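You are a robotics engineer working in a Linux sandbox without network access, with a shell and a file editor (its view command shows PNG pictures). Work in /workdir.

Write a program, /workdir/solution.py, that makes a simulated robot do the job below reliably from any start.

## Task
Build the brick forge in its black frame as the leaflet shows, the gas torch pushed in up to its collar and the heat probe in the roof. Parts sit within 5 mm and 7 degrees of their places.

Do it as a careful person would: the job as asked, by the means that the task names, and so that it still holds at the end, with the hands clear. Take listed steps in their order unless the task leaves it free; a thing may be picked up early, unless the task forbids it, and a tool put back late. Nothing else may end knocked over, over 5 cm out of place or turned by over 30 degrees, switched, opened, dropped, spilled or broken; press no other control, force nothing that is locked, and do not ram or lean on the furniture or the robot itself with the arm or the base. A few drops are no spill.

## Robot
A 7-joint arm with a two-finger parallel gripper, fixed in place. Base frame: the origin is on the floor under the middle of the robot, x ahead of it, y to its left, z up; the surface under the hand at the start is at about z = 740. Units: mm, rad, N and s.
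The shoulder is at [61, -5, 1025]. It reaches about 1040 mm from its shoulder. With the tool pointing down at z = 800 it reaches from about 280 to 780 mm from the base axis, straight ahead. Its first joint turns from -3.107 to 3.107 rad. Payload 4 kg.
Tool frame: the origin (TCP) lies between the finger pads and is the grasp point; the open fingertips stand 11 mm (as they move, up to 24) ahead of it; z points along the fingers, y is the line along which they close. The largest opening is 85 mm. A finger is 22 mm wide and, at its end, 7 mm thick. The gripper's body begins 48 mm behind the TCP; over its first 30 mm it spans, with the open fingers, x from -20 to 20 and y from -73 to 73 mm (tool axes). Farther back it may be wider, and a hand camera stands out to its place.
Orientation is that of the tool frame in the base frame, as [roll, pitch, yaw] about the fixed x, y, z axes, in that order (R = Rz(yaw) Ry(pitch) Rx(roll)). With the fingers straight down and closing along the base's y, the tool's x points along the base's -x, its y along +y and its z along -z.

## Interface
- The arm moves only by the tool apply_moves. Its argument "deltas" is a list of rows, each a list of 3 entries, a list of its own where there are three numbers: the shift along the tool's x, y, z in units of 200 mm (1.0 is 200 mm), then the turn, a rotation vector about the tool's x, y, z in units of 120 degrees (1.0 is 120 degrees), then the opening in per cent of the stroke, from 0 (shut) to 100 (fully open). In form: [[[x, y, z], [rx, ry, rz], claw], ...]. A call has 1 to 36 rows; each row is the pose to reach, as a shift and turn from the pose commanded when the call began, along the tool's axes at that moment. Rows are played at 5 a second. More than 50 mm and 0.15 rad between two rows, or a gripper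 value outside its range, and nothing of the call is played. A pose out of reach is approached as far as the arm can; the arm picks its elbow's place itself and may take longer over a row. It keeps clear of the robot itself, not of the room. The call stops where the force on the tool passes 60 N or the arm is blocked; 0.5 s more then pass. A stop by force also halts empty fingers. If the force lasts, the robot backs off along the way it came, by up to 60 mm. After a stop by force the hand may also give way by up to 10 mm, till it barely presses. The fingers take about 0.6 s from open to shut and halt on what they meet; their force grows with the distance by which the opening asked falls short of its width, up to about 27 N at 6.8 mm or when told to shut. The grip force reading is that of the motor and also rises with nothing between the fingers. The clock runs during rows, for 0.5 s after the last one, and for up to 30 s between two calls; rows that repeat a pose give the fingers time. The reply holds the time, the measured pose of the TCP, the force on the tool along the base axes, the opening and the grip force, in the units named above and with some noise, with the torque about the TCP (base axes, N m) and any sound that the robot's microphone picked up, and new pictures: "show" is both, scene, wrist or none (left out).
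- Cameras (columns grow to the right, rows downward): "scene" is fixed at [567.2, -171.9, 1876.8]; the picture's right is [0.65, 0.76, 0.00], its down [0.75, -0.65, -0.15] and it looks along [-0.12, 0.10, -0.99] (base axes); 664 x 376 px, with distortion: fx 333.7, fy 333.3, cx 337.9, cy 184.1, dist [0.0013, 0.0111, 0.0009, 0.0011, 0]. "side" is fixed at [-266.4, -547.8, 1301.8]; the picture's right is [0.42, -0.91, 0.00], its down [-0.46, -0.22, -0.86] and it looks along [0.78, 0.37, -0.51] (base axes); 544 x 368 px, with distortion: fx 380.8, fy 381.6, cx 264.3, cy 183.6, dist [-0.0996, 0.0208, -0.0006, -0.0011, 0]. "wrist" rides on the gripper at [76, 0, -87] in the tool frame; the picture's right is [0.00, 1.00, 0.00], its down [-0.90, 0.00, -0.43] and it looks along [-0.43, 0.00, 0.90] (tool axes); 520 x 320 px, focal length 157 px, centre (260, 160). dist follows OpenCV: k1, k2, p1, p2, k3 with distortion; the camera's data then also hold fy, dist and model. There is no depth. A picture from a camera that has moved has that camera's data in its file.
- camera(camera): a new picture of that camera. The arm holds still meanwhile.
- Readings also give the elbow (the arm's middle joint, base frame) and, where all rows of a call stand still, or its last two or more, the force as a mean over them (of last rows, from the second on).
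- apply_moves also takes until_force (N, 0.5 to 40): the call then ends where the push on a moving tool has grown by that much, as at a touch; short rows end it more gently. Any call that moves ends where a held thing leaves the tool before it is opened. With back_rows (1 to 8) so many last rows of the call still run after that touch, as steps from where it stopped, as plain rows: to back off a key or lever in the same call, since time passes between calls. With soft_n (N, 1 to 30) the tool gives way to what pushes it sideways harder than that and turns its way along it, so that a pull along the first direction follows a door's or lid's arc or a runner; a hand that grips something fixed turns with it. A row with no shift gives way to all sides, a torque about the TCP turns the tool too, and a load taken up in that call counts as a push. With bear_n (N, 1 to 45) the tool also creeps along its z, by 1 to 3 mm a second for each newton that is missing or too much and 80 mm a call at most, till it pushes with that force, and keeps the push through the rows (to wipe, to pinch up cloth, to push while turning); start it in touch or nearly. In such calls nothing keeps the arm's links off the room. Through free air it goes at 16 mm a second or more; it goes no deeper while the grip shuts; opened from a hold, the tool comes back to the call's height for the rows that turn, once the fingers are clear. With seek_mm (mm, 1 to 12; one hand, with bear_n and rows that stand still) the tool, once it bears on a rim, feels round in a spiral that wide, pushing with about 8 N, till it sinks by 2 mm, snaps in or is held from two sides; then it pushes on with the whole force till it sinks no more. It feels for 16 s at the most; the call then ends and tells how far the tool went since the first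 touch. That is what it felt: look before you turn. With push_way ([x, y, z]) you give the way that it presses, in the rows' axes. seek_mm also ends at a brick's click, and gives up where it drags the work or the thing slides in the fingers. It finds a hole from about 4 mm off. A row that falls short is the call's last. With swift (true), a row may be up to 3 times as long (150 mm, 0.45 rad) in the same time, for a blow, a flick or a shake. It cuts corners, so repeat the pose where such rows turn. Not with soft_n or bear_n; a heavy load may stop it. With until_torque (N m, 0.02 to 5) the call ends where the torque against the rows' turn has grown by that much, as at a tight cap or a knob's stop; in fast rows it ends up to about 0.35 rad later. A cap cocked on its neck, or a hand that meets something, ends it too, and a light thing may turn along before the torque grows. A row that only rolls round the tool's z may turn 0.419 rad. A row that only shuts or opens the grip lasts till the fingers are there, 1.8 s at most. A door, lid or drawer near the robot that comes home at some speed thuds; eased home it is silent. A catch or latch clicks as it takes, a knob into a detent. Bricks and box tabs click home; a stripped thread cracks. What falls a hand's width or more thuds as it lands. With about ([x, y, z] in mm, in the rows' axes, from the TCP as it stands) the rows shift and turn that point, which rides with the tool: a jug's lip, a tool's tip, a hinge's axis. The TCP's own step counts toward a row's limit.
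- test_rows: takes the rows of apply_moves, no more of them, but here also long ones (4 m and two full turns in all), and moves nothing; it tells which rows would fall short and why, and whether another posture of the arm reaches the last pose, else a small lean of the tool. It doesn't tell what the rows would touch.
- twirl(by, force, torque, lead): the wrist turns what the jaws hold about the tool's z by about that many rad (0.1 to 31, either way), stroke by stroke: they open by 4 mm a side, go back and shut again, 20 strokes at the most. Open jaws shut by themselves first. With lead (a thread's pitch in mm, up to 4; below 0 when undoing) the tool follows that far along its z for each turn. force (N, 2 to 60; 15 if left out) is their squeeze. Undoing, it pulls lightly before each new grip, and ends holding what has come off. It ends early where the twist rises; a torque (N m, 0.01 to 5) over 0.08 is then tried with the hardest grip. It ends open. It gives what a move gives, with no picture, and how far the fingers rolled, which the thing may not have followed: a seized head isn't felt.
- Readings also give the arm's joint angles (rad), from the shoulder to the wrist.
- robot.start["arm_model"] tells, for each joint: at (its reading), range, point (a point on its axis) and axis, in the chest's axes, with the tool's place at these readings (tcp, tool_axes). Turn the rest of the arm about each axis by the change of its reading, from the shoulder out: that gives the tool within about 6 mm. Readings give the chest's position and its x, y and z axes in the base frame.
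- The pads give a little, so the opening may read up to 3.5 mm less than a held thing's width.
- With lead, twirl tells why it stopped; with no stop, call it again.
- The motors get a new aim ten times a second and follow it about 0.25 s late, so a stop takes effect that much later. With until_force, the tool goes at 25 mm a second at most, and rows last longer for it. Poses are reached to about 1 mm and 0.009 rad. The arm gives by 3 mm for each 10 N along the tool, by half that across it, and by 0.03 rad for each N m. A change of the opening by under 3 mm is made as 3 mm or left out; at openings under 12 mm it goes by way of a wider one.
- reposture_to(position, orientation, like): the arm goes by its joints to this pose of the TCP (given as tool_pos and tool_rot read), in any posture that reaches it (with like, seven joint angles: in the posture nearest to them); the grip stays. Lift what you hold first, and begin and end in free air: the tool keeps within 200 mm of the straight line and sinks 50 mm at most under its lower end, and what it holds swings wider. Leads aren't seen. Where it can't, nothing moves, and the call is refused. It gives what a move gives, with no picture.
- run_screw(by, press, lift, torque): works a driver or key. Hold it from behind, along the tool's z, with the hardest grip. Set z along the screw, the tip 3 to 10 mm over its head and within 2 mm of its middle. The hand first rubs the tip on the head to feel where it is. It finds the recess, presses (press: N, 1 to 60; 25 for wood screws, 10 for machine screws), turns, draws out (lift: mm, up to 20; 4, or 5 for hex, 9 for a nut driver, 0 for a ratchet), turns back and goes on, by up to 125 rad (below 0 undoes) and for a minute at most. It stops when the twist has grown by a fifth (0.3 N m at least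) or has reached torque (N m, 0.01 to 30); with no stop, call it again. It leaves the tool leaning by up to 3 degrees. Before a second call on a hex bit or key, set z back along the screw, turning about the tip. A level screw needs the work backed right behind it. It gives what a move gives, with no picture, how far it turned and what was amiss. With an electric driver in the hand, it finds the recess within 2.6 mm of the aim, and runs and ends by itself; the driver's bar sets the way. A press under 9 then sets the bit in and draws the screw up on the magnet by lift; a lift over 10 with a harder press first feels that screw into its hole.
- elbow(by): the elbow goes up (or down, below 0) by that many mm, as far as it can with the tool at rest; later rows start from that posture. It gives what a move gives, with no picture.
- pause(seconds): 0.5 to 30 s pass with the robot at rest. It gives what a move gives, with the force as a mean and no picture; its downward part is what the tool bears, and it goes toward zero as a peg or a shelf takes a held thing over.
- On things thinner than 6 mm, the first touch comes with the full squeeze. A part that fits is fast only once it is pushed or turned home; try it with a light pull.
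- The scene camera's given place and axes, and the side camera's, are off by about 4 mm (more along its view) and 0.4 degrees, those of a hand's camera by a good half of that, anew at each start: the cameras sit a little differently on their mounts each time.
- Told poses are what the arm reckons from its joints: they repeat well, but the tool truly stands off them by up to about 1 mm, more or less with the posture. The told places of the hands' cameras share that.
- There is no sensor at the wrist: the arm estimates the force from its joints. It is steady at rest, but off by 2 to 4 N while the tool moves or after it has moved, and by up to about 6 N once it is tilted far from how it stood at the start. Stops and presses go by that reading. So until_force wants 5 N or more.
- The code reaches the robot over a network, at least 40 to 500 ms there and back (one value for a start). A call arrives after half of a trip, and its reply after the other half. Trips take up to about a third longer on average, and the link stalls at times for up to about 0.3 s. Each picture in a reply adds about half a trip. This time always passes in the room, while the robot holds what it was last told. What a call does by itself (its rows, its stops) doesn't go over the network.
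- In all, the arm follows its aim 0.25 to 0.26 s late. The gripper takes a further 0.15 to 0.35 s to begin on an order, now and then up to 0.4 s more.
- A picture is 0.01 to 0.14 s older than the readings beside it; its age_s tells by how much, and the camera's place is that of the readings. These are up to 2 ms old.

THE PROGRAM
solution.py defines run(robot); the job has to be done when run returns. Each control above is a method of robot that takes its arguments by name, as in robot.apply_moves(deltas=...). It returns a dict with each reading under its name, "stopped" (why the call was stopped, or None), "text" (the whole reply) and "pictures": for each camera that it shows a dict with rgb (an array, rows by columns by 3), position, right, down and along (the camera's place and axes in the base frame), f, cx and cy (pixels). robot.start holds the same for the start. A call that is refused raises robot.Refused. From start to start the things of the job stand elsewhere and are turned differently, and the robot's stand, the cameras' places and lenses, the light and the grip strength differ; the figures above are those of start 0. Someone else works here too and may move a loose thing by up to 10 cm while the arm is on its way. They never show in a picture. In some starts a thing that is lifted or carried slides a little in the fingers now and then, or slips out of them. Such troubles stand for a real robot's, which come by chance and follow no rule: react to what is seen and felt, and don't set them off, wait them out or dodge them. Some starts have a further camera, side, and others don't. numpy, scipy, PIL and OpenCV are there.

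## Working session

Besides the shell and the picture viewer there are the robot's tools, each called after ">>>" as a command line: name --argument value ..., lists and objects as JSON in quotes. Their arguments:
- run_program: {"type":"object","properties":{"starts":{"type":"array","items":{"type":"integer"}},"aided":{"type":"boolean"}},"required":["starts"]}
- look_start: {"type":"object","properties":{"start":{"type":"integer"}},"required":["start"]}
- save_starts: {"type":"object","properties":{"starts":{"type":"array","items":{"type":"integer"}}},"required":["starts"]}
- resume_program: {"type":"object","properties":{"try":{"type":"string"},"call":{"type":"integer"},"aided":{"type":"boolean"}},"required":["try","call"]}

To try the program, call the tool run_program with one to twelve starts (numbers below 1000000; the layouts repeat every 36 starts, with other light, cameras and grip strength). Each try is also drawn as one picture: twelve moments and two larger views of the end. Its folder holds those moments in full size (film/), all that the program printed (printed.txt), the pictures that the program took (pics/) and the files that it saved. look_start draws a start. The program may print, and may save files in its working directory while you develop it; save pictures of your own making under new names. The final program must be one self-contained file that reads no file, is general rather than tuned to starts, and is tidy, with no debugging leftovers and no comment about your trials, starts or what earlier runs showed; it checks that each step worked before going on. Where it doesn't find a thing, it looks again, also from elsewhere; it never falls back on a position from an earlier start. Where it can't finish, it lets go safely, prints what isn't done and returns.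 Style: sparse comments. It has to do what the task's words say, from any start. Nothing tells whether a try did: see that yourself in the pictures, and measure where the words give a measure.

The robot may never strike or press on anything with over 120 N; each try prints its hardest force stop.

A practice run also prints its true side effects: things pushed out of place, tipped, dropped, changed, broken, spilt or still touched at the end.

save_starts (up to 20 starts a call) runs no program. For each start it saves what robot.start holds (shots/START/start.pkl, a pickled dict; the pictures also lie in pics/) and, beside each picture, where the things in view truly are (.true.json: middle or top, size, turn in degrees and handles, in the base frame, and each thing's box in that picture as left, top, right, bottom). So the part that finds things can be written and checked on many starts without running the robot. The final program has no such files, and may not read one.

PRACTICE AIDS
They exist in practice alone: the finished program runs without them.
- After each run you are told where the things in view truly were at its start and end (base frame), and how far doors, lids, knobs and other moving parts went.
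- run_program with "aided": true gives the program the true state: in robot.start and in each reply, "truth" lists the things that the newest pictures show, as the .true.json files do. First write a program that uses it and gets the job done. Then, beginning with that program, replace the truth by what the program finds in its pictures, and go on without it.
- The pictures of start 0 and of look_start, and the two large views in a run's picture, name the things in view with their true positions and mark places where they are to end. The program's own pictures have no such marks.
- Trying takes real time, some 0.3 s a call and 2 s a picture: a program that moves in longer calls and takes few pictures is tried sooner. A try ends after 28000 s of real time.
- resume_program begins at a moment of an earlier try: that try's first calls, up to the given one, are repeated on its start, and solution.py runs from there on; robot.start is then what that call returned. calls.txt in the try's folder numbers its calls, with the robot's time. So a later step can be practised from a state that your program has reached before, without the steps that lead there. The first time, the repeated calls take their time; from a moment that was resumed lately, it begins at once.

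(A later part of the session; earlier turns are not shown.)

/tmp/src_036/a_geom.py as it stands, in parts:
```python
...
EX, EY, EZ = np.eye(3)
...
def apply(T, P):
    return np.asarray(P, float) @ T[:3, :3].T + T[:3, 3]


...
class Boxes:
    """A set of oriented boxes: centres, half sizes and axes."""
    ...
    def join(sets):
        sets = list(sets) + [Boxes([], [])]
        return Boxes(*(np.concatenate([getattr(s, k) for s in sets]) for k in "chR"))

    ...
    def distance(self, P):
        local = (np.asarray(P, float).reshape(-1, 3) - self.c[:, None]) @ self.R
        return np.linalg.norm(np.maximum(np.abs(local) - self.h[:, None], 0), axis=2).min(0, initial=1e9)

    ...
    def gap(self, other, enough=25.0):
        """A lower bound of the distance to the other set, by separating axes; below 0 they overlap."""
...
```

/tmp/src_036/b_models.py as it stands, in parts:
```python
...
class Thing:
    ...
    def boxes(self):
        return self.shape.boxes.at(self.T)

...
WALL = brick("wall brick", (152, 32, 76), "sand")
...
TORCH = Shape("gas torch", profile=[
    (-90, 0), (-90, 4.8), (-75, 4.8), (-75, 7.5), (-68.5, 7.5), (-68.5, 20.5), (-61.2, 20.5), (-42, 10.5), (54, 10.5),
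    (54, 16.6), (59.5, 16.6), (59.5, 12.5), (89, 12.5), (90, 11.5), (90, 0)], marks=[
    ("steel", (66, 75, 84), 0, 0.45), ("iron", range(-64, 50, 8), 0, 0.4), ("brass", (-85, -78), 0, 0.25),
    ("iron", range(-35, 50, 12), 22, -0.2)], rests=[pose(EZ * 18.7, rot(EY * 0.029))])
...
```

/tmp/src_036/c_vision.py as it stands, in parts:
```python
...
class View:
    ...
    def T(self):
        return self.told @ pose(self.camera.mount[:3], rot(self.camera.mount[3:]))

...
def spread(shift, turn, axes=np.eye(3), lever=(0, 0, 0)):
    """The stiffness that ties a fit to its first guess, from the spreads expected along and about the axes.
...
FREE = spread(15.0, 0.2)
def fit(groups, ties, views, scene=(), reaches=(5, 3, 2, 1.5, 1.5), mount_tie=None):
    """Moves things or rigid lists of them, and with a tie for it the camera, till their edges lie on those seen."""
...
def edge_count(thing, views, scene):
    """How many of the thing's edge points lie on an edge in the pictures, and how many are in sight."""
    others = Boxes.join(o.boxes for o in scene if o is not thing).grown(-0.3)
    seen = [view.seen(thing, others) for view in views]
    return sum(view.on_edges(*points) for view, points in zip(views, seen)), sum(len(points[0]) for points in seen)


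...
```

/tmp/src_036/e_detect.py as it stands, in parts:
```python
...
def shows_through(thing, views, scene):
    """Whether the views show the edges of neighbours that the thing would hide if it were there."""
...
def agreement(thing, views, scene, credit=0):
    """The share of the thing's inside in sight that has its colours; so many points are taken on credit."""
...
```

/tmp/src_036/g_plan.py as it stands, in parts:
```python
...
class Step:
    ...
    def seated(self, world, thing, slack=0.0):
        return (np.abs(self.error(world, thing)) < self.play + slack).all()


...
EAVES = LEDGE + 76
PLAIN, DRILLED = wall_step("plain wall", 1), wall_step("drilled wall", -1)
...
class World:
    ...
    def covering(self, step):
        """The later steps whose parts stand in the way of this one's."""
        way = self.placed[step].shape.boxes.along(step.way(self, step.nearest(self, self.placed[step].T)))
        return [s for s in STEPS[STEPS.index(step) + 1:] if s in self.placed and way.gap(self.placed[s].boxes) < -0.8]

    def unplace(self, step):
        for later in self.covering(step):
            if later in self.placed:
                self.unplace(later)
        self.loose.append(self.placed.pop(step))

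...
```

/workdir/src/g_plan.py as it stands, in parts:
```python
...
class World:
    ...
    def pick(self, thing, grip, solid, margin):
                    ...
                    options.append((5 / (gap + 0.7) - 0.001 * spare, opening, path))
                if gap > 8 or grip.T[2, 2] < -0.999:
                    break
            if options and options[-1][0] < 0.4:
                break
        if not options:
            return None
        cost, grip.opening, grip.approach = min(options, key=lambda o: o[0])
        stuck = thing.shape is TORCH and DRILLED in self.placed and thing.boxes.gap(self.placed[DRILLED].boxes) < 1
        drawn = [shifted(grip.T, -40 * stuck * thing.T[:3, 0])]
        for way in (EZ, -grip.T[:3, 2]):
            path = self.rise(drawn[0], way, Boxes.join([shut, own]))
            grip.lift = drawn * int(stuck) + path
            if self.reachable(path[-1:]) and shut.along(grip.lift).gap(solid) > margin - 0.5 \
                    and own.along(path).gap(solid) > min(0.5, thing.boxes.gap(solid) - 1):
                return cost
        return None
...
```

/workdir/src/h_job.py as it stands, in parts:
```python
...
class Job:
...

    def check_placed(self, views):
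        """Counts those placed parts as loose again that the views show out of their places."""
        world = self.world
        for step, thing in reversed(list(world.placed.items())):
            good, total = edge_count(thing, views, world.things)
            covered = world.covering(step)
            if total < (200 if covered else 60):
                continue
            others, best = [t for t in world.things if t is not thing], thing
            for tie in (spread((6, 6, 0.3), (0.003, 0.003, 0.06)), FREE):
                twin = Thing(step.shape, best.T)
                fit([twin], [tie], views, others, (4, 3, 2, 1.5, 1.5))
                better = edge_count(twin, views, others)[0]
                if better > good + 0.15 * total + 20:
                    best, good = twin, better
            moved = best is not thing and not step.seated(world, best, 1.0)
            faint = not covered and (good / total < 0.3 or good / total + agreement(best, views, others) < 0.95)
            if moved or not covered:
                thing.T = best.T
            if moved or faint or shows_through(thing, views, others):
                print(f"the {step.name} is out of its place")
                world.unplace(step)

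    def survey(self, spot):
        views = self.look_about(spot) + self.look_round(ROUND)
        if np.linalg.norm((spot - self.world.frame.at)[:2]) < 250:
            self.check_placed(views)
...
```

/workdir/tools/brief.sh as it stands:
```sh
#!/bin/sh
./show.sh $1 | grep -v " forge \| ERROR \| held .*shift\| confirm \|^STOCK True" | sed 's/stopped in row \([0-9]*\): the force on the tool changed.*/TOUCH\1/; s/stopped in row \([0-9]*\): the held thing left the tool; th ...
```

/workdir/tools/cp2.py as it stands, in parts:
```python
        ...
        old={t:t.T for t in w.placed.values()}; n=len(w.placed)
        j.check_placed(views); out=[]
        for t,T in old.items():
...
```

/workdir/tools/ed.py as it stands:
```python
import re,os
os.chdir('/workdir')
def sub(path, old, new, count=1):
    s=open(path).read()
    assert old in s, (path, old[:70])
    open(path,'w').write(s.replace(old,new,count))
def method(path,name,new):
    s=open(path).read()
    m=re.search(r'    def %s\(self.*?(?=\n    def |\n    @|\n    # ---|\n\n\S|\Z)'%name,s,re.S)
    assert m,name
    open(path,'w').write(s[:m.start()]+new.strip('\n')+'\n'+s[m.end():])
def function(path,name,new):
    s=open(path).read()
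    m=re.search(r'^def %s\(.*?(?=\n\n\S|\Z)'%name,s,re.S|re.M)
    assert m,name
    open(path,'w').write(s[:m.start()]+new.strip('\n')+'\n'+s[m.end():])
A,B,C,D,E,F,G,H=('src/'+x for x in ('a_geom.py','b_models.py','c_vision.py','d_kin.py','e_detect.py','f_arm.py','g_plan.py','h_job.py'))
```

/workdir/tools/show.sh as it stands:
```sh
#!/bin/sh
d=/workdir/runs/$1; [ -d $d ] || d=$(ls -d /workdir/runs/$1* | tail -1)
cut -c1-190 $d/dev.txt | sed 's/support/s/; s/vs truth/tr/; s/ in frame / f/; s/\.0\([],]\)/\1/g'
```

>>> run_program --starts '[94,110,113,116,119,122,125,128,131,134]' --aided true

```text
start 94: the program ran to its end; ended at 1077 s after 610 calls; force stops 0; side effects: none; picture: runs/036_start94/film.png
truly, at the start (base frame, mm): hearth slab middle [451.0, 678.0, 751.0], turned 109.0 degrees; plain wall brick middle [583.0, 413.0, 778.0], turned 67.0 degrees; drilled wall brick middle [348.0, 316.0, 778.0], turned 15.0 degrees; back brick middle [630.0, 265.0, 770.0], turned -72.0 degrees; roof brick middle [422.0, 531.0, 756.0], turned 140.0 degrees; door brick middle [538.0, -48.0, 781.0], turned -152.0 degrees; roof brick middle [363.0, 78.0, 756.0], turned -120.0 degrees; door brick middle [660.0, 175.0, 781.0], turned -6.0 degrees; drilled roof brick middle [632.0, -46.0, 766.0], turned -123.0 degrees; gas torch middle [491.0, 104.0, 759.0], turned -81.0 degrees; heat probe middle [547.0, -167.0, 750.0], turned 59.0 degrees
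truly, at the end (base frame, mm): hearth slab middle [525.0, 260.0, 765.0], turned -90.0 degrees; plain wall brick middle [525.0, 306.0, 798.0], turned -90.0 degrees; drilled wall brick middle [525.0, 215.0, 798.0], turned 90.0 degrees; back brick middle [586.0, 261.0, 806.0], turned 90.0 degrees; roof brick middle [472.0, 260.0, 852.0], turned 90.0 degrees; door brick middle [428.0, 220.0, 795.0], turned 90.0 degrees; roof brick middle [578.0, 260.0, 852.0], turned 90.0 degrees; door brick middle [428.0, 302.0, 795.0], turned -90.0 degrees; drilled roof brick middle [525.0, 260.0, 862.0], turned -90.0 degrees; gas torch middle [525.0, 139.0, 798.0], turned -90.0 degrees; heat probe middle [526.0, 260.0, 868.0], turned -113.0 degrees; leaflet middle [808.0, 230.0, 873.0], turned -88.0 degrees
back brick: the fingers did not close on the back brick
back brick: something new lies near the back brick
back brick: the back brick has slipped out of the fingers
back roof brick: the roof brick has slipped out of the fingers
heat probe: the heat probe has slipped out of the fingers
the forge is built

start 110: the program ran to its end; ended at 746 s after 433 calls; force stops 0; side effects: none; picture: runs/036_start110/film.png
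truly, at the start (base frame, mm): hearth slab middle [377.0, 134.0, 751.0], turned -3.0 degrees; plain wall brick middle [445.0, 354.0, 778.0], turned -178.0 degrees; drilled wall brick middle [559.0, 372.0, 778.0], turned 72.0 degrees; back brick middle [485.0, 229.0, 770.0], turned -119.0 degrees; roof brick middle [614.0, 512.0, 756.0], turned 87.0 degrees; door brick middle [643.0, 219.0, 781.0], turned -115.0 degrees; roof brick middle [439.0, -263.0, 756.0], turned -45.0 degrees; door brick middle [660.0, -172.0, 781.0], turned -142.0 degrees; drilled roof brick middle [687.0, -304.0, 766.0], turned 175.0 degrees; gas torch middle [545.0, -215.0, 776.0], turned -90.0 degrees; heat probe middle [721.0, 12.0, 750.0], turned -170.0 degrees
truly, at the end (base frame, mm): hearth slab middle [576.0, 111.0, 765.0], turned 90.0 degrees; plain wall brick middle [576.0, 155.0, 798.0], turned -90.0 degrees; drilled wall brick middle [576.0, 65.0, 798.0], turned 90.0 degrees; back brick middle [636.0, 111.0, 806.0], turned 90.0 degrees; roof brick middle [628.0, 109.0, 852.0], turned 90.0 degrees; door brick middle [479.0, 150.0, 795.0], turned -90.0 degrees; roof brick middle [523.0, 111.0, 852.0], turned 90.0 degrees; door brick middle [477.0, 70.0, 795.0], turned -90.0 degrees; drilled roof brick middle [576.0, 111.0, 862.0], turned -90.0 degrees; gas torch middle [575.0, -11.0, 798.0], turned -90.0 degrees; heat probe middle [576.0, 111.0, 868.0], turned 16.0 degrees; leaflet middle [887.0, 59.0, 873.0], turned -89.0 degrees
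plain wall: the wall brick has slipped out of the fingers
back roof brick: the roof brick has slipped out of the fingers
the forge is built

start 113: the program ran to its end; ended at 810 s after 440 calls; force stops 0; side effects: none; picture: runs/036_start113/film.png
truly, at the start (base frame, mm): hearth slab middle [304.0, 58.0, 751.0], turned 19.0 degrees; plain wall brick middle [515.0, 507.0, 778.0], turned 97.0 degrees; drilled wall brick middle [479.0, 322.0, 778.0], turned -75.0 degrees; back brick middle [603.0, 235.0, 770.0], turned -17.0 degrees; roof brick middle [341.0, 481.0, 756.0], turned 69.0 degrees; door brick middle [595.0, 169.0, 781.0], turned 25.0 degrees; roof brick middle [325.0, -304.0, 756.0], turned 18.0 degrees; door brick middle [290.0, -180.0, 781.0], turned 68.0 degrees; drilled roof brick middle [334.0, -72.0, 766.0], turned -4.0 degrees; gas torch middle [445.0, -215.0, 776.0], turned -90.0 degrees; heat probe middle [580.0, -193.0, 750.0], turned 48.0 degrees
truly, at the end (base frame, mm): hearth slab middle [476.0, 110.0, 765.0], turned 90.0 degrees; plain wall brick middle [476.0, 155.0, 798.0], turned -90.0 degrees; drilled wall brick middle [476.0, 65.0, 798.0], turned 90.0 degrees; back brick middle [536.0, 111.0, 806.0], turned 90.0 degrees; roof brick middle [528.0, 111.0, 852.0], turned -90.0 degrees; door brick middle [379.0, 151.0, 795.0], turned -90.0 degrees; roof brick middle [423.0, 111.0, 852.0], turned -90.0 degrees; door brick middle [379.0, 70.0, 795.0], turned -90.0 degrees; drilled roof brick middle [475.0, 110.0, 862.0], turned 90.0 degrees; gas torch middle [475.0, -12.0, 798.0], turned -90.0 degrees; heat probe middle [476.0, 111.0, 868.0], turned -13.0 degrees; leaflet middle [777.0, 148.0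, 873.0], turned -93.0 degrees
left door: the door brick is not where it was
the forge is built

start 116: the program ran to its end; ended at 993 s after 544 calls; force stops 0; side effects: none; picture: runs/036_start116/film.png
truly, at the start (base frame, mm): hearth slab middle [622.0, 257.0, 751.0], turned 25.0 degrees; plain wall brick middle [609.0, 532.0, 778.0], turned -108.0 degrees; drilled wall brick middle [471.0, 442.0, 778.0], turned 94.0 degrees; back brick middle [404.0, 533.0, 770.0], turned -101.0 degrees; roof brick middle [324.0, 610.0, 756.0], turned -109.0 degrees; door brick middle [617.0, 76.0, 781.0], turned 141.0 degrees; roof brick middle [345.0, 155.0, 756.0], turned 141.0 degrees; door brick middle [302.0, 395.0, 781.0], turned 173.0 degrees; drilled roof brick middle [579.0, -112.0, 766.0], turned 151.0 degrees; gas torch middle [467.0, 4.0, 759.0], turned -172.0 degrees; heat probe middle [434.0, -120.0, 750.0], turned 122.0 degrees; leaflet middle [797.0, 265.0, 873.0], turned -91.0 degrees
truly, at the end (base frame, mm): hearth slab middle [476.0, 310.0, 765.0], turned -90.0 degrees; plain wall brick middle [476.0, 356.0, 798.0], turned -90.0 degrees; drilled wall brick middle [475.0, 265.0, 798.0], turned 90.0 degrees; back brick middle [536.0, 311.0, 806.0], turned -90.0 degrees; roof brick middle [423.0, 310.0, 852.0], turned -89.0 degrees; door brick middle [378.0, 271.0, 795.0], turned -90.0 degrees; roof brick middle [528.0, 310.0, 852.0], turned -90.0 degrees; door brick middle [378.0, 351.0, 795.0], turned -90.0 degrees; drilled roof brick middle [475.0, 310.0, 862.0], turned -90.0 degrees; gas torch middle [475.0, 189.0, 798.0], turned -90.0 degrees; heat probe middle [475.0, 310.0, 868.0], turned -147.0 degrees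; leaflet middle [797.0, 265.0, 873.0], turned -91.0 degrees
front roof brick: the roof brick has slipped out of the fingers
drilled roof brick: the drilled roof brick has slipped out of the fingers
drilled roof brick: no free way for the arm
right door: the door brick has slipped out of the fingers
the forge is built

start 119: the program ran to its end; ended at 733 s after 371 calls; force stops 0; side effects: none; picture: runs/036_start119/film.png
truly, at the start (base frame, mm): hearth slab middle [404.0, 208.0, 751.0], turned 19.0 degrees; plain wall brick middle [673.0, 288.0, 778.0], turned -34.0 degrees; drilled wall brick middle [670.0, 427.0, 778.0], turned 80.0 degrees; back brick middle [391.0, 74.0, 770.0], turned 163.0 degrees; roof brick middle [486.0, 377.0, 756.0], turned -93.0 degrees; door brick middle [655.0, -131.0, 781.0], turned 58.0 degrees; roof brick middle [391.0, -285.0, 756.0], turned -108.0 degrees; door brick middle [736.0, -156.0, 781.0], turned 150.0 degrees; drilled roof brick middle [725.0, 74.0, 766.0], turned -86.0 degrees; gas torch middle [491.0, -229.0, 759.0], turned -79.0 degrees; heat probe middle [740.0, -42.0, 750.0], turned -57.0 degrees
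truly, at the end (base frame, mm): hearth slab middle [576.0, 110.0, 765.0], turned 90.0 degrees; plain wall brick middle [575.0, 156.0, 798.0], turned 90.0 degrees; drilled wall brick middle [575.0, 65.0, 798.0], turned 90.0 degrees; back brick middle [636.0, 110.0, 806.0], turned 90.0 degrees; roof brick middle [628.0, 110.0, 852.0], turned 90.0 degrees; door brick middle [478.0, 151.0, 795.0], turned 90.0 degrees; roof brick middle [522.0, 111.0, 852.0], turned 90.0 degrees; door brick middle [479.0, 70.0, 795.0], turned 90.0 degrees; drilled roof brick middle [575.0, 111.0, 862.0], turned 90.0 degrees; gas torch middle [575.0, -11.0, 798.0], turned -90.0 degrees; heat probe middle [575.0, 111.0, 868.0], turned 170.0 degrees; leaflet middle [890.0, 83.0, 873.0], turned -90.0 degrees
right door: something new lies near the door brick
the forge is built

start 122: the program ran to its end; ended at 619 s after 341 calls; force stops 0; side effects: none; picture: runs/036_start122/film.png
truly, at the start (base frame, mm): hearth slab middle [682.0, 250.0, 751.0], turned -170.0 degrees; plain wall brick middle [606.0, 565.0, 778.0], turned -35.0 degrees; drilled wall brick middle [435.0, 567.0, 778.0], turned 84.0 degrees; back brick middle [464.0, 400.0, 770.0], turned -96.0 degrees; roof brick middle [610.0, 415.0, 756.0], turned 176.0 degrees; door brick middle [410.0, 30.0, 781.0], turned 50.0 degrees; roof brick middle [375.0, -48.0, 756.0], turned -175.0 degrees; door brick middle [411.0, -133.0, 781.0], turned 89.0 degrees; drilled roof brick middle [661.0, -73.0, 766.0], turned -3.0 degrees; gas torch middle [533.0, 218.0, 778.0], turned 97.0 degrees; heat probe middle [670.0, 81.0, 750.0], turned 21.0 degrees
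truly, at the end (base frame, mm): hearth slab middle [526.0, 260.0, 765.0], turned -90.0 degrees; plain wall brick middle [526.0, 306.0, 798.0], turned -90.0 degrees; drilled wall brick middle [525.0, 215.0, 798.0], turned 90.0 degrees; back brick middle [586.0, 261.0, 806.0], turned 90.0 degrees; roof brick middle [578.0, 260.0, 852.0], turned -90.0 degrees; door brick middle [428.0, 302.0, 795.0], turned -90.0 degrees; roof brick middle [472.0, 261.0, 852.0], turned -90.0 degrees; door brick middle [428.0, 220.0, 795.0], turned -90.0 degrees; drilled roof brick middle [526.0, 261.0, 862.0], turned -90.0 degrees; gas torch middle [524.0, 139.0, 798.0], turned -90.0 degrees; heat probe middle [526.0, 262.0, 868.0], turned 122.0 degrees; leaflet middle [858.0, 273.0, 873.0], turned -91.0 degrees
the forge is built

start 125: the program ran to its end; ended at 669 s after 361 calls; force stops 0; side effects: none; picture: runs/036_start125/film.png
truly, at the start (base frame, mm): hearth slab middle [378.0, 271.0, 751.0], turned 178.0 degrees; plain wall brick middle [667.0, 332.0, 778.0], turned -65.0 degrees; drilled wall brick middle [636.0, 487.0, 778.0], turned -34.0 degrees; back brick middle [707.0, 126.0, 770.0], turned -155.0 degrees; roof brick middle [527.0, 334.0, 756.0], turned -66.0 degrees; door brick middle [449.0, -158.0, 781.0], turned -20.0 degrees; roof brick middle [446.0, -262.0, 756.0], turned 110.0 degrees; door brick middle [481.0, -82.0, 781.0], turned -130.0 degrees; drilled roof brick middle [679.0, -171.0, 766.0], turned 137.0 degrees; gas torch middle [545.0, -215.0, 776.0], turned -90.0 degrees; heat probe middle [726.0, 24.0, 750.0], turned 97.0 degrees
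truly, at the end (base frame, mm): hearth slab middle [575.0, 111.0, 765.0], turned -90.0 degrees; plain wall brick middle [576.0, 156.0, 798.0], turned -90.0 degrees; drilled wall brick middle [576.0, 67.0, 798.0], turned -90.0 degrees; back brick middle [636.0, 113.0, 806.0], turned -90.0 degrees; roof brick middle [628.0, 111.0, 852.0], turned -90.0 degrees; door brick middle [479.0, 70.0, 795.0], turned 90.0 degrees; roof brick middle [523.0, 111.0, 852.0], turned 90.0 degrees; door brick middle [479.0, 151.0, 795.0], turned -90.0 degrees; drilled roof brick middle [574.0, 111.0, 862.0], turned 90.0 degrees; gas torch middle [576.0, -11.0, 798.0], turned -90.0 degrees; heat probe middle [574.0, 111.0, 868.0], turned 59.0 degrees; leaflet middle [902.0, 65.0, 873.0], turned -90.0 degrees
the forge is built

start 128: the program ran to its end; ended at 759 s after 431 calls; force stops 0; side effects: none; picture: runs/036_start128/film.png
truly, at the start (base frame, mm): hearth slab middle [580.0, 476.0, 751.0], turned 136.0 degrees; plain wall brick middle [381.0, 330.0, 778.0], turned 6.0 degrees; drilled wall brick middle [558.0, 646.0, 778.0], turned -51.0 degrees; back brick middle [710.0, 329.0, 770.0], turned 168.0 degrees; roof brick middle [413.0, 516.0, 756.0], turned 21.0 degrees; door brick middle [358.0, 137.0, 781.0], turned 157.0 degrees; roof brick middle [443.0, 18.0, 756.0], turned -173.0 degrees; door brick middle [679.0, 245.0, 781.0], turned -120.0 degrees; drilled roof brick middle [702.0, -123.0, 766.0], turned 123.0 degrees; gas torch middle [732.0, 76.0, 759.0], turned -81.0 degrees; heat probe middle [479.0, 136.0, 750.0], turned 108.0 degrees
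truly, at the end (base frame, mm): hearth slab middle [576.0, 260.0, 765.0], turned 90.0 degrees; plain wall brick middle [575.0, 306.0, 798.0], turned 90.0 degrees; drilled wall brick middle [576.0, 216.0, 798.0], turned -90.0 degrees; back brick middle [636.0, 260.0, 806.0], turned 90.0 degrees; roof brick middle [523.0, 261.0, 852.0], turned -90.0 degrees; door brick middle [478.0, 301.0, 795.0], turned -90.0 degrees; roof brick middle [628.0, 261.0, 852.0], turned 90.0 degrees; door brick middle [479.0, 220.0, 795.0], turned 90.0 degrees; drilled roof brick middle [576.0, 261.0, 862.0], turned -90.0 degrees; gas torch middle [576.0, 140.0, 798.0], turned -90.0 degrees; heat probe middle [575.0, 261.0, 868.0], turned 33.0 degrees
hearth slab: the hearth slab is not between the fingers as it should be
the forge is built

start 131: the program ran to its end; ended at 2378 s after 1431 calls; force stops 0; side effects: none; picture: runs/036_start131/film.png
truly, at the start (base frame, mm): hearth slab middle [564.0, 287.0, 751.0], turned 93.0 degrees; plain wall brick middle [591.0, 367.0, 778.0], turned 89.0 degrees; drilled wall brick middle [607.0, 516.0, 778.0], turned 164.0 degrees; back brick middle [460.0, 433.0, 770.0], turned -43.0 degrees; roof brick middle [407.0, 228.0, 756.0], turned 85.0 degrees; door brick middle [697.0, 50.0, 781.0], turned 7.0 degrees; roof brick middle [443.0, -305.0, 756.0], turned -103.0 degrees; door brick middle [467.0, -87.0, 781.0], turned 28.0 degrees; drilled roof brick middle [664.0, -222.0, 766.0], turned -86.0 degrees; gas torch middle [545.0, -215.0, 776.0], turned -90.0 degrees; heat probe middle [470.0, -12.0, 750.0], turned -114.0 degrees
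truly, at the end (base frame, mm): hearth slab middle [575.0, 111.0, 765.0], turned 90.0 degrees; plain wall brick middle [576.0, 156.0, 798.0], turned -90.0 degrees; drilled wall brick middle [626.0, -321.0, 778.0], turned -30.0 degrees; back brick middle [428.0, -123.0, 770.0], turned -108.0 degrees; roof brick middle [465.0, 416.0, 756.0], turned 1.0 degrees; door brick middle [693.0, 43.0, 781.0], turned 5.0 degrees; roof brick middle [609.0, 363.0, 756.0], turned -101.0 degrees; door brick middle [479.0, 150.0, 795.0], turned 90.0 degrees; drilled roof brick middle [446.0, -285.0, 766.0], turned -81.0 degrees; gas torch middle [695.0, -363.0, 769.0], turned -31.0 degrees; heat probe middle [465.0, 310.0, 750.0], turned -104.0 degrees
right door: the door brick has slipped out of the fingers
the drilled wall is out of its place
drilled wall: the roof brick is not where it was
drilled wall: something new lies near the wall brick
drilled wall: the drilled wall does not go into its place
drilled wall: something new lies near the wall brick
drilled wall: the drilled wall does not go into its place
drilled wall: the drilled wall does not go into its place
drilled wall: the drilled wall does not go into its place
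drilled wall: the drilled wall does not go into its place
drilled wall: the drilled wall does not go into its place
drilled wall: the drilled wall does not go into its place
stopped: the drilled wall could not be placed
not done: drilled wall, back brick, back roof brick, front roof brick, drilled roof brick, gas torch, heat probe, right door

start 134: the program ran to its end; ended at 713 s after 397 calls; force stops 0; side effects: none; picture: runs/036_start134/film.png
truly, at the start (base frame, mm): hearth slab middle [403.0, 536.0, 751.0], turned 93.0 degrees; plain wall brick middle [246.0, 441.0, 778.0], turned -100.0 degrees; drilled wall brick middle [311.0, 714.0, 778.0], turned 16.0 degrees; back brick middle [269.0, 284.0, 770.0], turned -65.0 degrees; roof brick middle [164.0, 574.0, 756.0], turned 24.0 degrees; door brick middle [472.0, 175.0, 781.0], turned -106.0 degrees; roof brick middle [603.0, 11.0, 756.0], turned 107.0 degrees; door brick middle [363.0, 216.0, 781.0], turned 155.0 degrees; drilled roof brick middle [789.0, 162.0, 766.0], turned -32.0 degrees; gas torch middle [657.0, 225.0, 759.0], turned 49.0 degrees; heat probe middle [499.0, 81.0, 750.0], turned -56.0 degrees
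truly, at the end (base frame, mm): hearth slab middle [470.0, 344.0, 765.0], turned 135.0 degrees; plain wall brick middle [439.0, 376.0, 798.0], turned -45.0 degrees; drilled wall brick middle [503.0, 312.0, 798.0], turned 135.0 degrees; back brick middle [513.0, 386.0, 806.0], turned -45.0 degrees; roof brick middle [433.0, 306.0, 852.0], turned 135.0 degrees; door brick middle [431.0, 246.0, 795.0], turned 135.0 degrees; roof brick middle [508.0, 381.0, 852.0], turned -45.0 degrees; door brick middle [374.0, 303.0, 795.0], turned 136.0 degrees; drilled roof brick middle [470.0, 344.0, 862.0], turned 135.0 degrees; gas torch middle [556.0, 258.0, 798.0], turned -45.0 degrees; heat probe middle [470.0, 345.0, 868.0], turned 40.0 degrees; leaflet middle [655.0, 573.0, 873.0], turned -49.0 degrees
hearth slab: the fingers met something on their way to the hearth slab
drilled roof brick: the drilled roof brick has slipped out of the fingers
the forge is built
```

```bash
cd /workdir/tools; ./brief.sh 036_start131 | sed 's/np.float64//' | cut -c1-130 | sed -n 14,62p; python3 - 036_start131 < cp1.py | cut -c1-200 | sed -n 1,12p
```

```text
MOVE heat probe -> heat probe c1.1 w28 o46 G [-47,-0,16] z [0.39,-0.35,-0.85] @642
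MOVE door -> left door c1.0 w40.0 o66 G [7,0,43] z [0.06,-0.1,-0.99] @708
MOVE door -> right door c3.7 w40.0 o52 G [-8,0,43] z [-0.21,0.22,-0.95] @764
   t584 play 1 jaws 0/42.9  off [1,0,1.7] [7,2,-2] F [4,0,3]  
   t586 play 8 jaws 0/0.0  off [11.2,8.4,-42.8] [-1,-1,2] F [1,-1,-0] LEFT5 
TROUBLE the door has slipped out of the fingers
PLACED 0.71 0.76 0.85
  NOT STAYING back [637,110,806] 0.47 0.59
  ANYWHERE back
STOCK False 7 ['leafl', 'probe', 'torch', 'clutt', 'clutt', 'clutt'] holes [0.35,1.34] crown [[0,0],[0,0]]
  ANYWHERE back
STOCK False 7 ['leafl', 'probe', 'torch', 'clutt', 'clutt', 'clutt'] holes [0.35,1.34] crown [[0,0],[0,0]]
MOVE heat probe -> aside c1.0 w28 o54 G [-50,-0,11] z [0.48,-0.37,-0.8] @911
MOVE drilled roof -> aside c0.9 w52.0 o78 G [0,0,33] z [0,-0,-1] @975
MOVE roof -> aside c0.4 w48.0 o74 G [0,0,9] z [0,-0,-1] @1029
MOVE gas torch -> aside c0.1 w21 o47 G [23,0,11] z [-0,-0.01,-1] @1068
   t826 play 5 jaws 0/20.8  off [-0.2,-0.3,1.1] [4,4,-1] F [1,-1,-7]  
   t842 play 1 jaws 0/20.8 [6] off [0,0.1,19.9] [0,-5,8] F [-1,0,-6] TOUCH1
MOVE roof -> aside c0.4 w48.0 o74 G [0,0,9] z [0,-0,-1] @1128
TROUBLE the roof is not where it was
PLACED 0.32 0.74 0.91
  NOT STAYING roof [524,110,852] 0.21 0.72
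  NOT STAYING gas torch [627,-303,759] 0.40 0.87
  NOT STAYING wall [576,65,802] 0.28 0.74
  ANYWHERE gas torch
  ANYWHERE roof
  ANYWHERE back
STOCK False 5 ['leafl', 'probe', 'torch', 'clutt', 'clutt', 'clutt', 'clutt'] holes [0.28,1.08] crown [[0.01,0.52],[2.59,2.58]]
  ANYWHERE gas torch
  ANYWHERE roof
  ANYWHERE back
STOCK False 5 ['leafl', 'probe', 'torch', 'clutt', 'clutt', 'clutt'] holes [0.28,4.05] crown [[0.02,0.59],[3.9,4.09]]
MOVE wall -> drilled wall c0.4 w32.0 o58 G [0,0,33] z [-0,-0,-1] @1246
TROUBLE something new lies near the wall
  ANYWHERE gas torch
  ANYWHERE roof ('[553,99,813]', '[-0.12,-0.67,0.73]', (0.71), 'tr [1,1.7,-1.8] tilt 45')
  ANYWHERE back ('[637,110,806]', '[0,0,1]', (0.9), 'tr [0.6,0.1,0] tilt 0')
STOCK False 7 ['leafl', 'probe', 'torch', 'clutt', 'clutt', 'clutt'] holes [0.29,5.43] crown [[0.02,0.94],[4.52,4.28]]
  ANYWHERE gas torch
STOCK False 7 ['leafl', 'probe', 'torch', 'clutt', 'clutt', 'clutt'] holes [0.3,8.71] crown [[0.03,1.01],[5.9,5.79]]
MOVE roof -> aside c0.6 w48.0 o60 G [0,-7,15] z [0.1,0.1,-0.99] @1356
MOVE back -> aside c0.4 w32.0 o58 G [0,0,25] z [-0,-0,-1] @1404
   t1123 play 1 jaws 0/32.0 [6] off [-0,0.7,1.3] [-0,0,-2] F [0,-0,-0] TOUCH1
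MOVE wall -> drilled wall c0.4 w32.0 o58 G [0,0,33] z [-0,0,-1] @1442
   t1143 play 8 jaws 0/32.0  off [0.2,-0.4,-0] [-2,-2,-1] F [0,-0,-6]  
   t1148 play 9 jaws 0/32.0  off [-0.9,-1.3,0.1] [6,1,-4] F [0,-0,-6]  
   t1151 play 8 jaws 0/32.0  off [-0.1,0.5,0.6] [-1,1,-0] F [1,-1,-8]  
   t1154 play 2 jaws 0/32.0 [9] off [-0,-0.4,17] [17,3,-1] F [0,0,-4] TOUCH2
   t1157 play 6 jaws 0/32.0 [9] off [-4.4,16.8,51.9] [15,-0,-4] F [0,0,-3] TOUCH1
036_start131 [76, 77, 78, 79, 80, 81, 82, 83]
   plain wall           108/138 agree 0.90 through ((17), (64)) err [0.5 0.5 0.4] tr [ 1.7  0.8 -0.4] | found 0.75 vs 0.76 err [0.6 2.1 3.8] tr [ 1.4 -0.7 -2.9]
   drilled wall         97/200 agree 0.87 through ((23), (135)) err [0.6 1.6 0.5] tr [ 0.8 -0.7 -0.1]
   back roof brick      532/610 agree 0.96 through ((42), (712)) err [1.2 0.1 0.3] tr [ 1.3  0.8 -0.2] | found 0.84 vs 0.87 err [1.3 0.1 1. ] tr [1.3 0.7 0.1]
   front roof brick     516/592 agree 0.97 through ((18), (419)) err [0.9 0.7 0.4] tr [ 0.7  0.4 -0.1] | found 0.86 vs 0.86 err [1.3 0.4 0.8] tr [0.4 0.9 0. ]
   drilled roof brick   713/829 agree 0.92 through ((79), (641)) err [0.2 0.4 0.4] tr [ 0.2  0.3 -0.1]
   gas torch            865/933 agree 0.96 through ((25), (156)) err [0.3 0.5 0.8] tr [0.8 0.8 0.3]
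   heat probe           263/295 agree 0.93 through ((0), (5)) err [1.  1.2 0. ] tr [0.2 0.  0.1]
   left door            187/214 agree 0.96 through ((1), (15)) err [0.4 0.9 0. ] tr [0.7 0.8 0.1] | found 0.87 vs 0.85 err [1.7 1.5 0.7] tr [1.2 0.4 0.4]
036_start131 [106, 107, 108, 109, 110, 111, 112, 113]
   hearth slab          91/281 agree 0.67 through ((1), (10)) err [0.8 0.6 1.1] tr [ 0.6  0.4 -0.5]
   plain wall           410/550 agree 0.95 through ((45), (319)) err [0.5 0.5 0.4] tr [ 1.7  0.8 -0.4] | found 0.78 vs 0.74 err [0.5 0.7 0.9] tr [1.1 1.  0.1]
```

```bash
cd /workdir/tools; cat cp2.py; python3 - <<'EOF'
from ed import *
sub(G,"stuck = thing.shape is TORCH and DRILLED in self.placed and thing.boxes.gap(self.placed[DRILLED].boxes) < 1",
"""walls = Boxes.join(t.boxes for t in self.things if t.shape is WALL)
        stuck = thing.shape is TORCH and walls.distance(apply(thing.T, 88 * EX))[0] < 3""")
method(H,'check_placed','''
    def check_placed(self, views):
        """Counts those placed parts as loose again that the views show out of their places.

        What is built in below the eaves is held by the frame, and too little of it shows to judge by."""
        world = self.world
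        for step, covered in reversed([(step, world.covering(step)) for step in world.placed]):
            thing = world.placed[step]
            good, total = edge_count(thing, views, world.things)
            if total < (200 if covered else 60) or covered and step.T[2, 3] < EAVES:
                continue
            others, best = [t for t in world.things if t is not thing], thing
            for tie in (spread((6, 6, 0.3), (0.003, 0.003, 0.06)), FREE):
                twin = Thing(step.shape, best.T)
                fit([twin], [tie], views, others, (4, 3, 2, 1.5, 1.5))
                better = edge_count(twin, views, others)[0]
                if better > good + 0.15 * total + 20:
                    best, good = twin, better
            moved = best is not thing and not step.seated(world, best, 1.0)
            faint = not covered and (good / total < 0.3 or good / total + agreement(best, views, others) < 0.95)
            if moved or not covered:
                thing.T = best.T
            if moved or faint or shows_through(thing, views, others):
                print(f"the {step.name} is out of its place")
                world.unplace(step)
''')
EOF
./brief.sh 036_start113 | sed 's/np.float64//' | cut -c1-130 | tail -9;  ./brief.sh 036_start116 | sed 's/np.float64//' | cut -c1-130 | grep -B6 -A3 "no free"; ./brief.sh 036_start134 | sed 's/np.float64//' | cut -c1-130 | sed -n 4,10p
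```

```text
from cp1 import *
for r in sys.argv[1:]:
    L=load(r)
    for g in groups(L):
        w,views=before(L,g); j=Job.__new__(Job); j.world=w
        old={t:t.T for t in w.placed.values()}; n=len(w.placed)
        j.check_placed(views); out=[]
        for t,T in old.items():
            if t.T is not T:
                tr=[x for i in g for x in L[i]['truth'] if t.name in x['name']]
                tr=min(tr,key=lambda x:np.linalg.norm(t.at-x['centre']))['centre'] if tr else np.zeros(3)
                out.append(f'{t.name} {(T[:3,3]-tr).round(1)}->{(t.at-tr).round(1)}')
        print(r,g[0],n,len(w.placed),*out,flush=True)
   t580 play 1 jaws 0/42.4  off [0.3,-0.2,-0.4] [1,-2,-0] F [-1,0,2]  
   t625 play 4 jaws 0/42.0 [6] off [0.1,-0,12.8] [-1,-3,-4] F [-1,-0,-2] TOUCH4
MOVE door -> left door c1.0 w40.0 o66 G [-7,0,43] z [-0.01,0.12,-0.99] @860
TROUBLE the door is not where it was
  NOT STAYING door [375,363,781] 0.32 0.77
MOVE door -> left door c1.0 w40.0 o66 G [-7,0,43] z [-0,0.12,-0.99] @908
MOVE door -> right door c1.0 w40.0 o66 G [-7,0,43] z [-0.11,0.05,-0.99] @969
PLACED 0.17 0.82 0.74 0.66 0.77 0.82 0.91 0.90 0.93 0.92 0.88
END @1053
MOVE drilled roof -> drilled roof c0.9 w52.0 o78 G [0,0,33] z [0,0,-1] @490
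   t403 play 10 jaws 0/0.0  off [23.3,-166.9,-21.7] [3,-2,782] F [0,-0,1] LEFT5 ['heard: thud']
TROUBLE the drilled roof has slipped out of the fingers
MOVE drilled roof -> aside c5.4 w52.0 o78 G [-17,4,0] z [0.46,-0.5,-0.73] @574
   t486 play 1 jaws 0/60.9  off [1.5,0.7,4.1] [6,5,9] F [2,-1,8]  
MOVE drilled roof -> aside c1.3 w52.0 o78 G [0,52,1] z [-0.56,-0.22,-0.8] @638
TROUBLE no free way for the arm
MOVE drilled roof -> aside c1.0 w52.0 o78 G [0,52,4] z [0.58,0.17,-0.8] @696
MOVE drilled roof -> drilled roof c0.9 w52.0 o78 G [0,0,33] z [0,0,-1] @747
MOVE gas torch -> gas torch c0.4 w21 o47 G [28,0,15] z [0.06,0.21,-0.98] @817
MOVE hearth slab -> hearth slab c0.9 w55.0 o81 G [0,0,17] z [0,0,-1] @90
   t78 play 7 jaws 81/81.6 [8] off [-0.4,1.3,6.5] [11,5,-3] F [0,0,2] TOUCH7
TROUBLE the fingers met something on their way to the hearth slab
PLACED
  NOT STAYING hearth slab [401,536,751] 0.11 0.23
MOVE hearth slab -> hearth slab c3.3 w55.0 o73 G [-18,0,21] z [-0.24,-0.01,-0.97] @165
MOVE wall -> plain wall c0.4 w32.0 o58 G [0,0,33] z [0,0,-1] @227
```

```bash
cd /workdir; ls; ls tools; wc -l src/*.py; ls -d tries/* 2>/dev/null | tail -30
```

```text
build.sh
pics
runs
shots
solution.py
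src
start0
tools
brief.sh
cf1.py
cls.py
col.py
col2.py
col3.py
common.py
cp1.py
cp2.py
cr.py
det1.py
det2.py
det3.py
dev.py
e1.py
e2.py
e3.py
e4.py
e5.py
ed.py
explib.py
fs1.py
fs2.py
fs3.py
fs4.py
fs5.py
h1.py
h2.py
h3.py
hd1.py
hv.py
leaf.py
lg.py
lib.py
lo.py
mkres.py
model.py
model2.py
multi.py
p1.py
pl1.py
pl2.py
pl3.py
r1.py
r2.py
r3.py
r4.py
r5.py
resume.py
show.sh
sl1.py
st1.py
sv.py
sv2.py
t1.py
t2.py
t3.py
tc.py
tomo.py
tp.py
tri.py
verdict.py
z1.py
   173 src/a_geom.py
   172 src/b_models.py
   207 src/c_vision.py
    64 src/d_kin.py
   383 src/e_detect.py
    79 src/f_arm.py
   480 src/g_plan.py
   438 src/h_job.py
  1996 total
```

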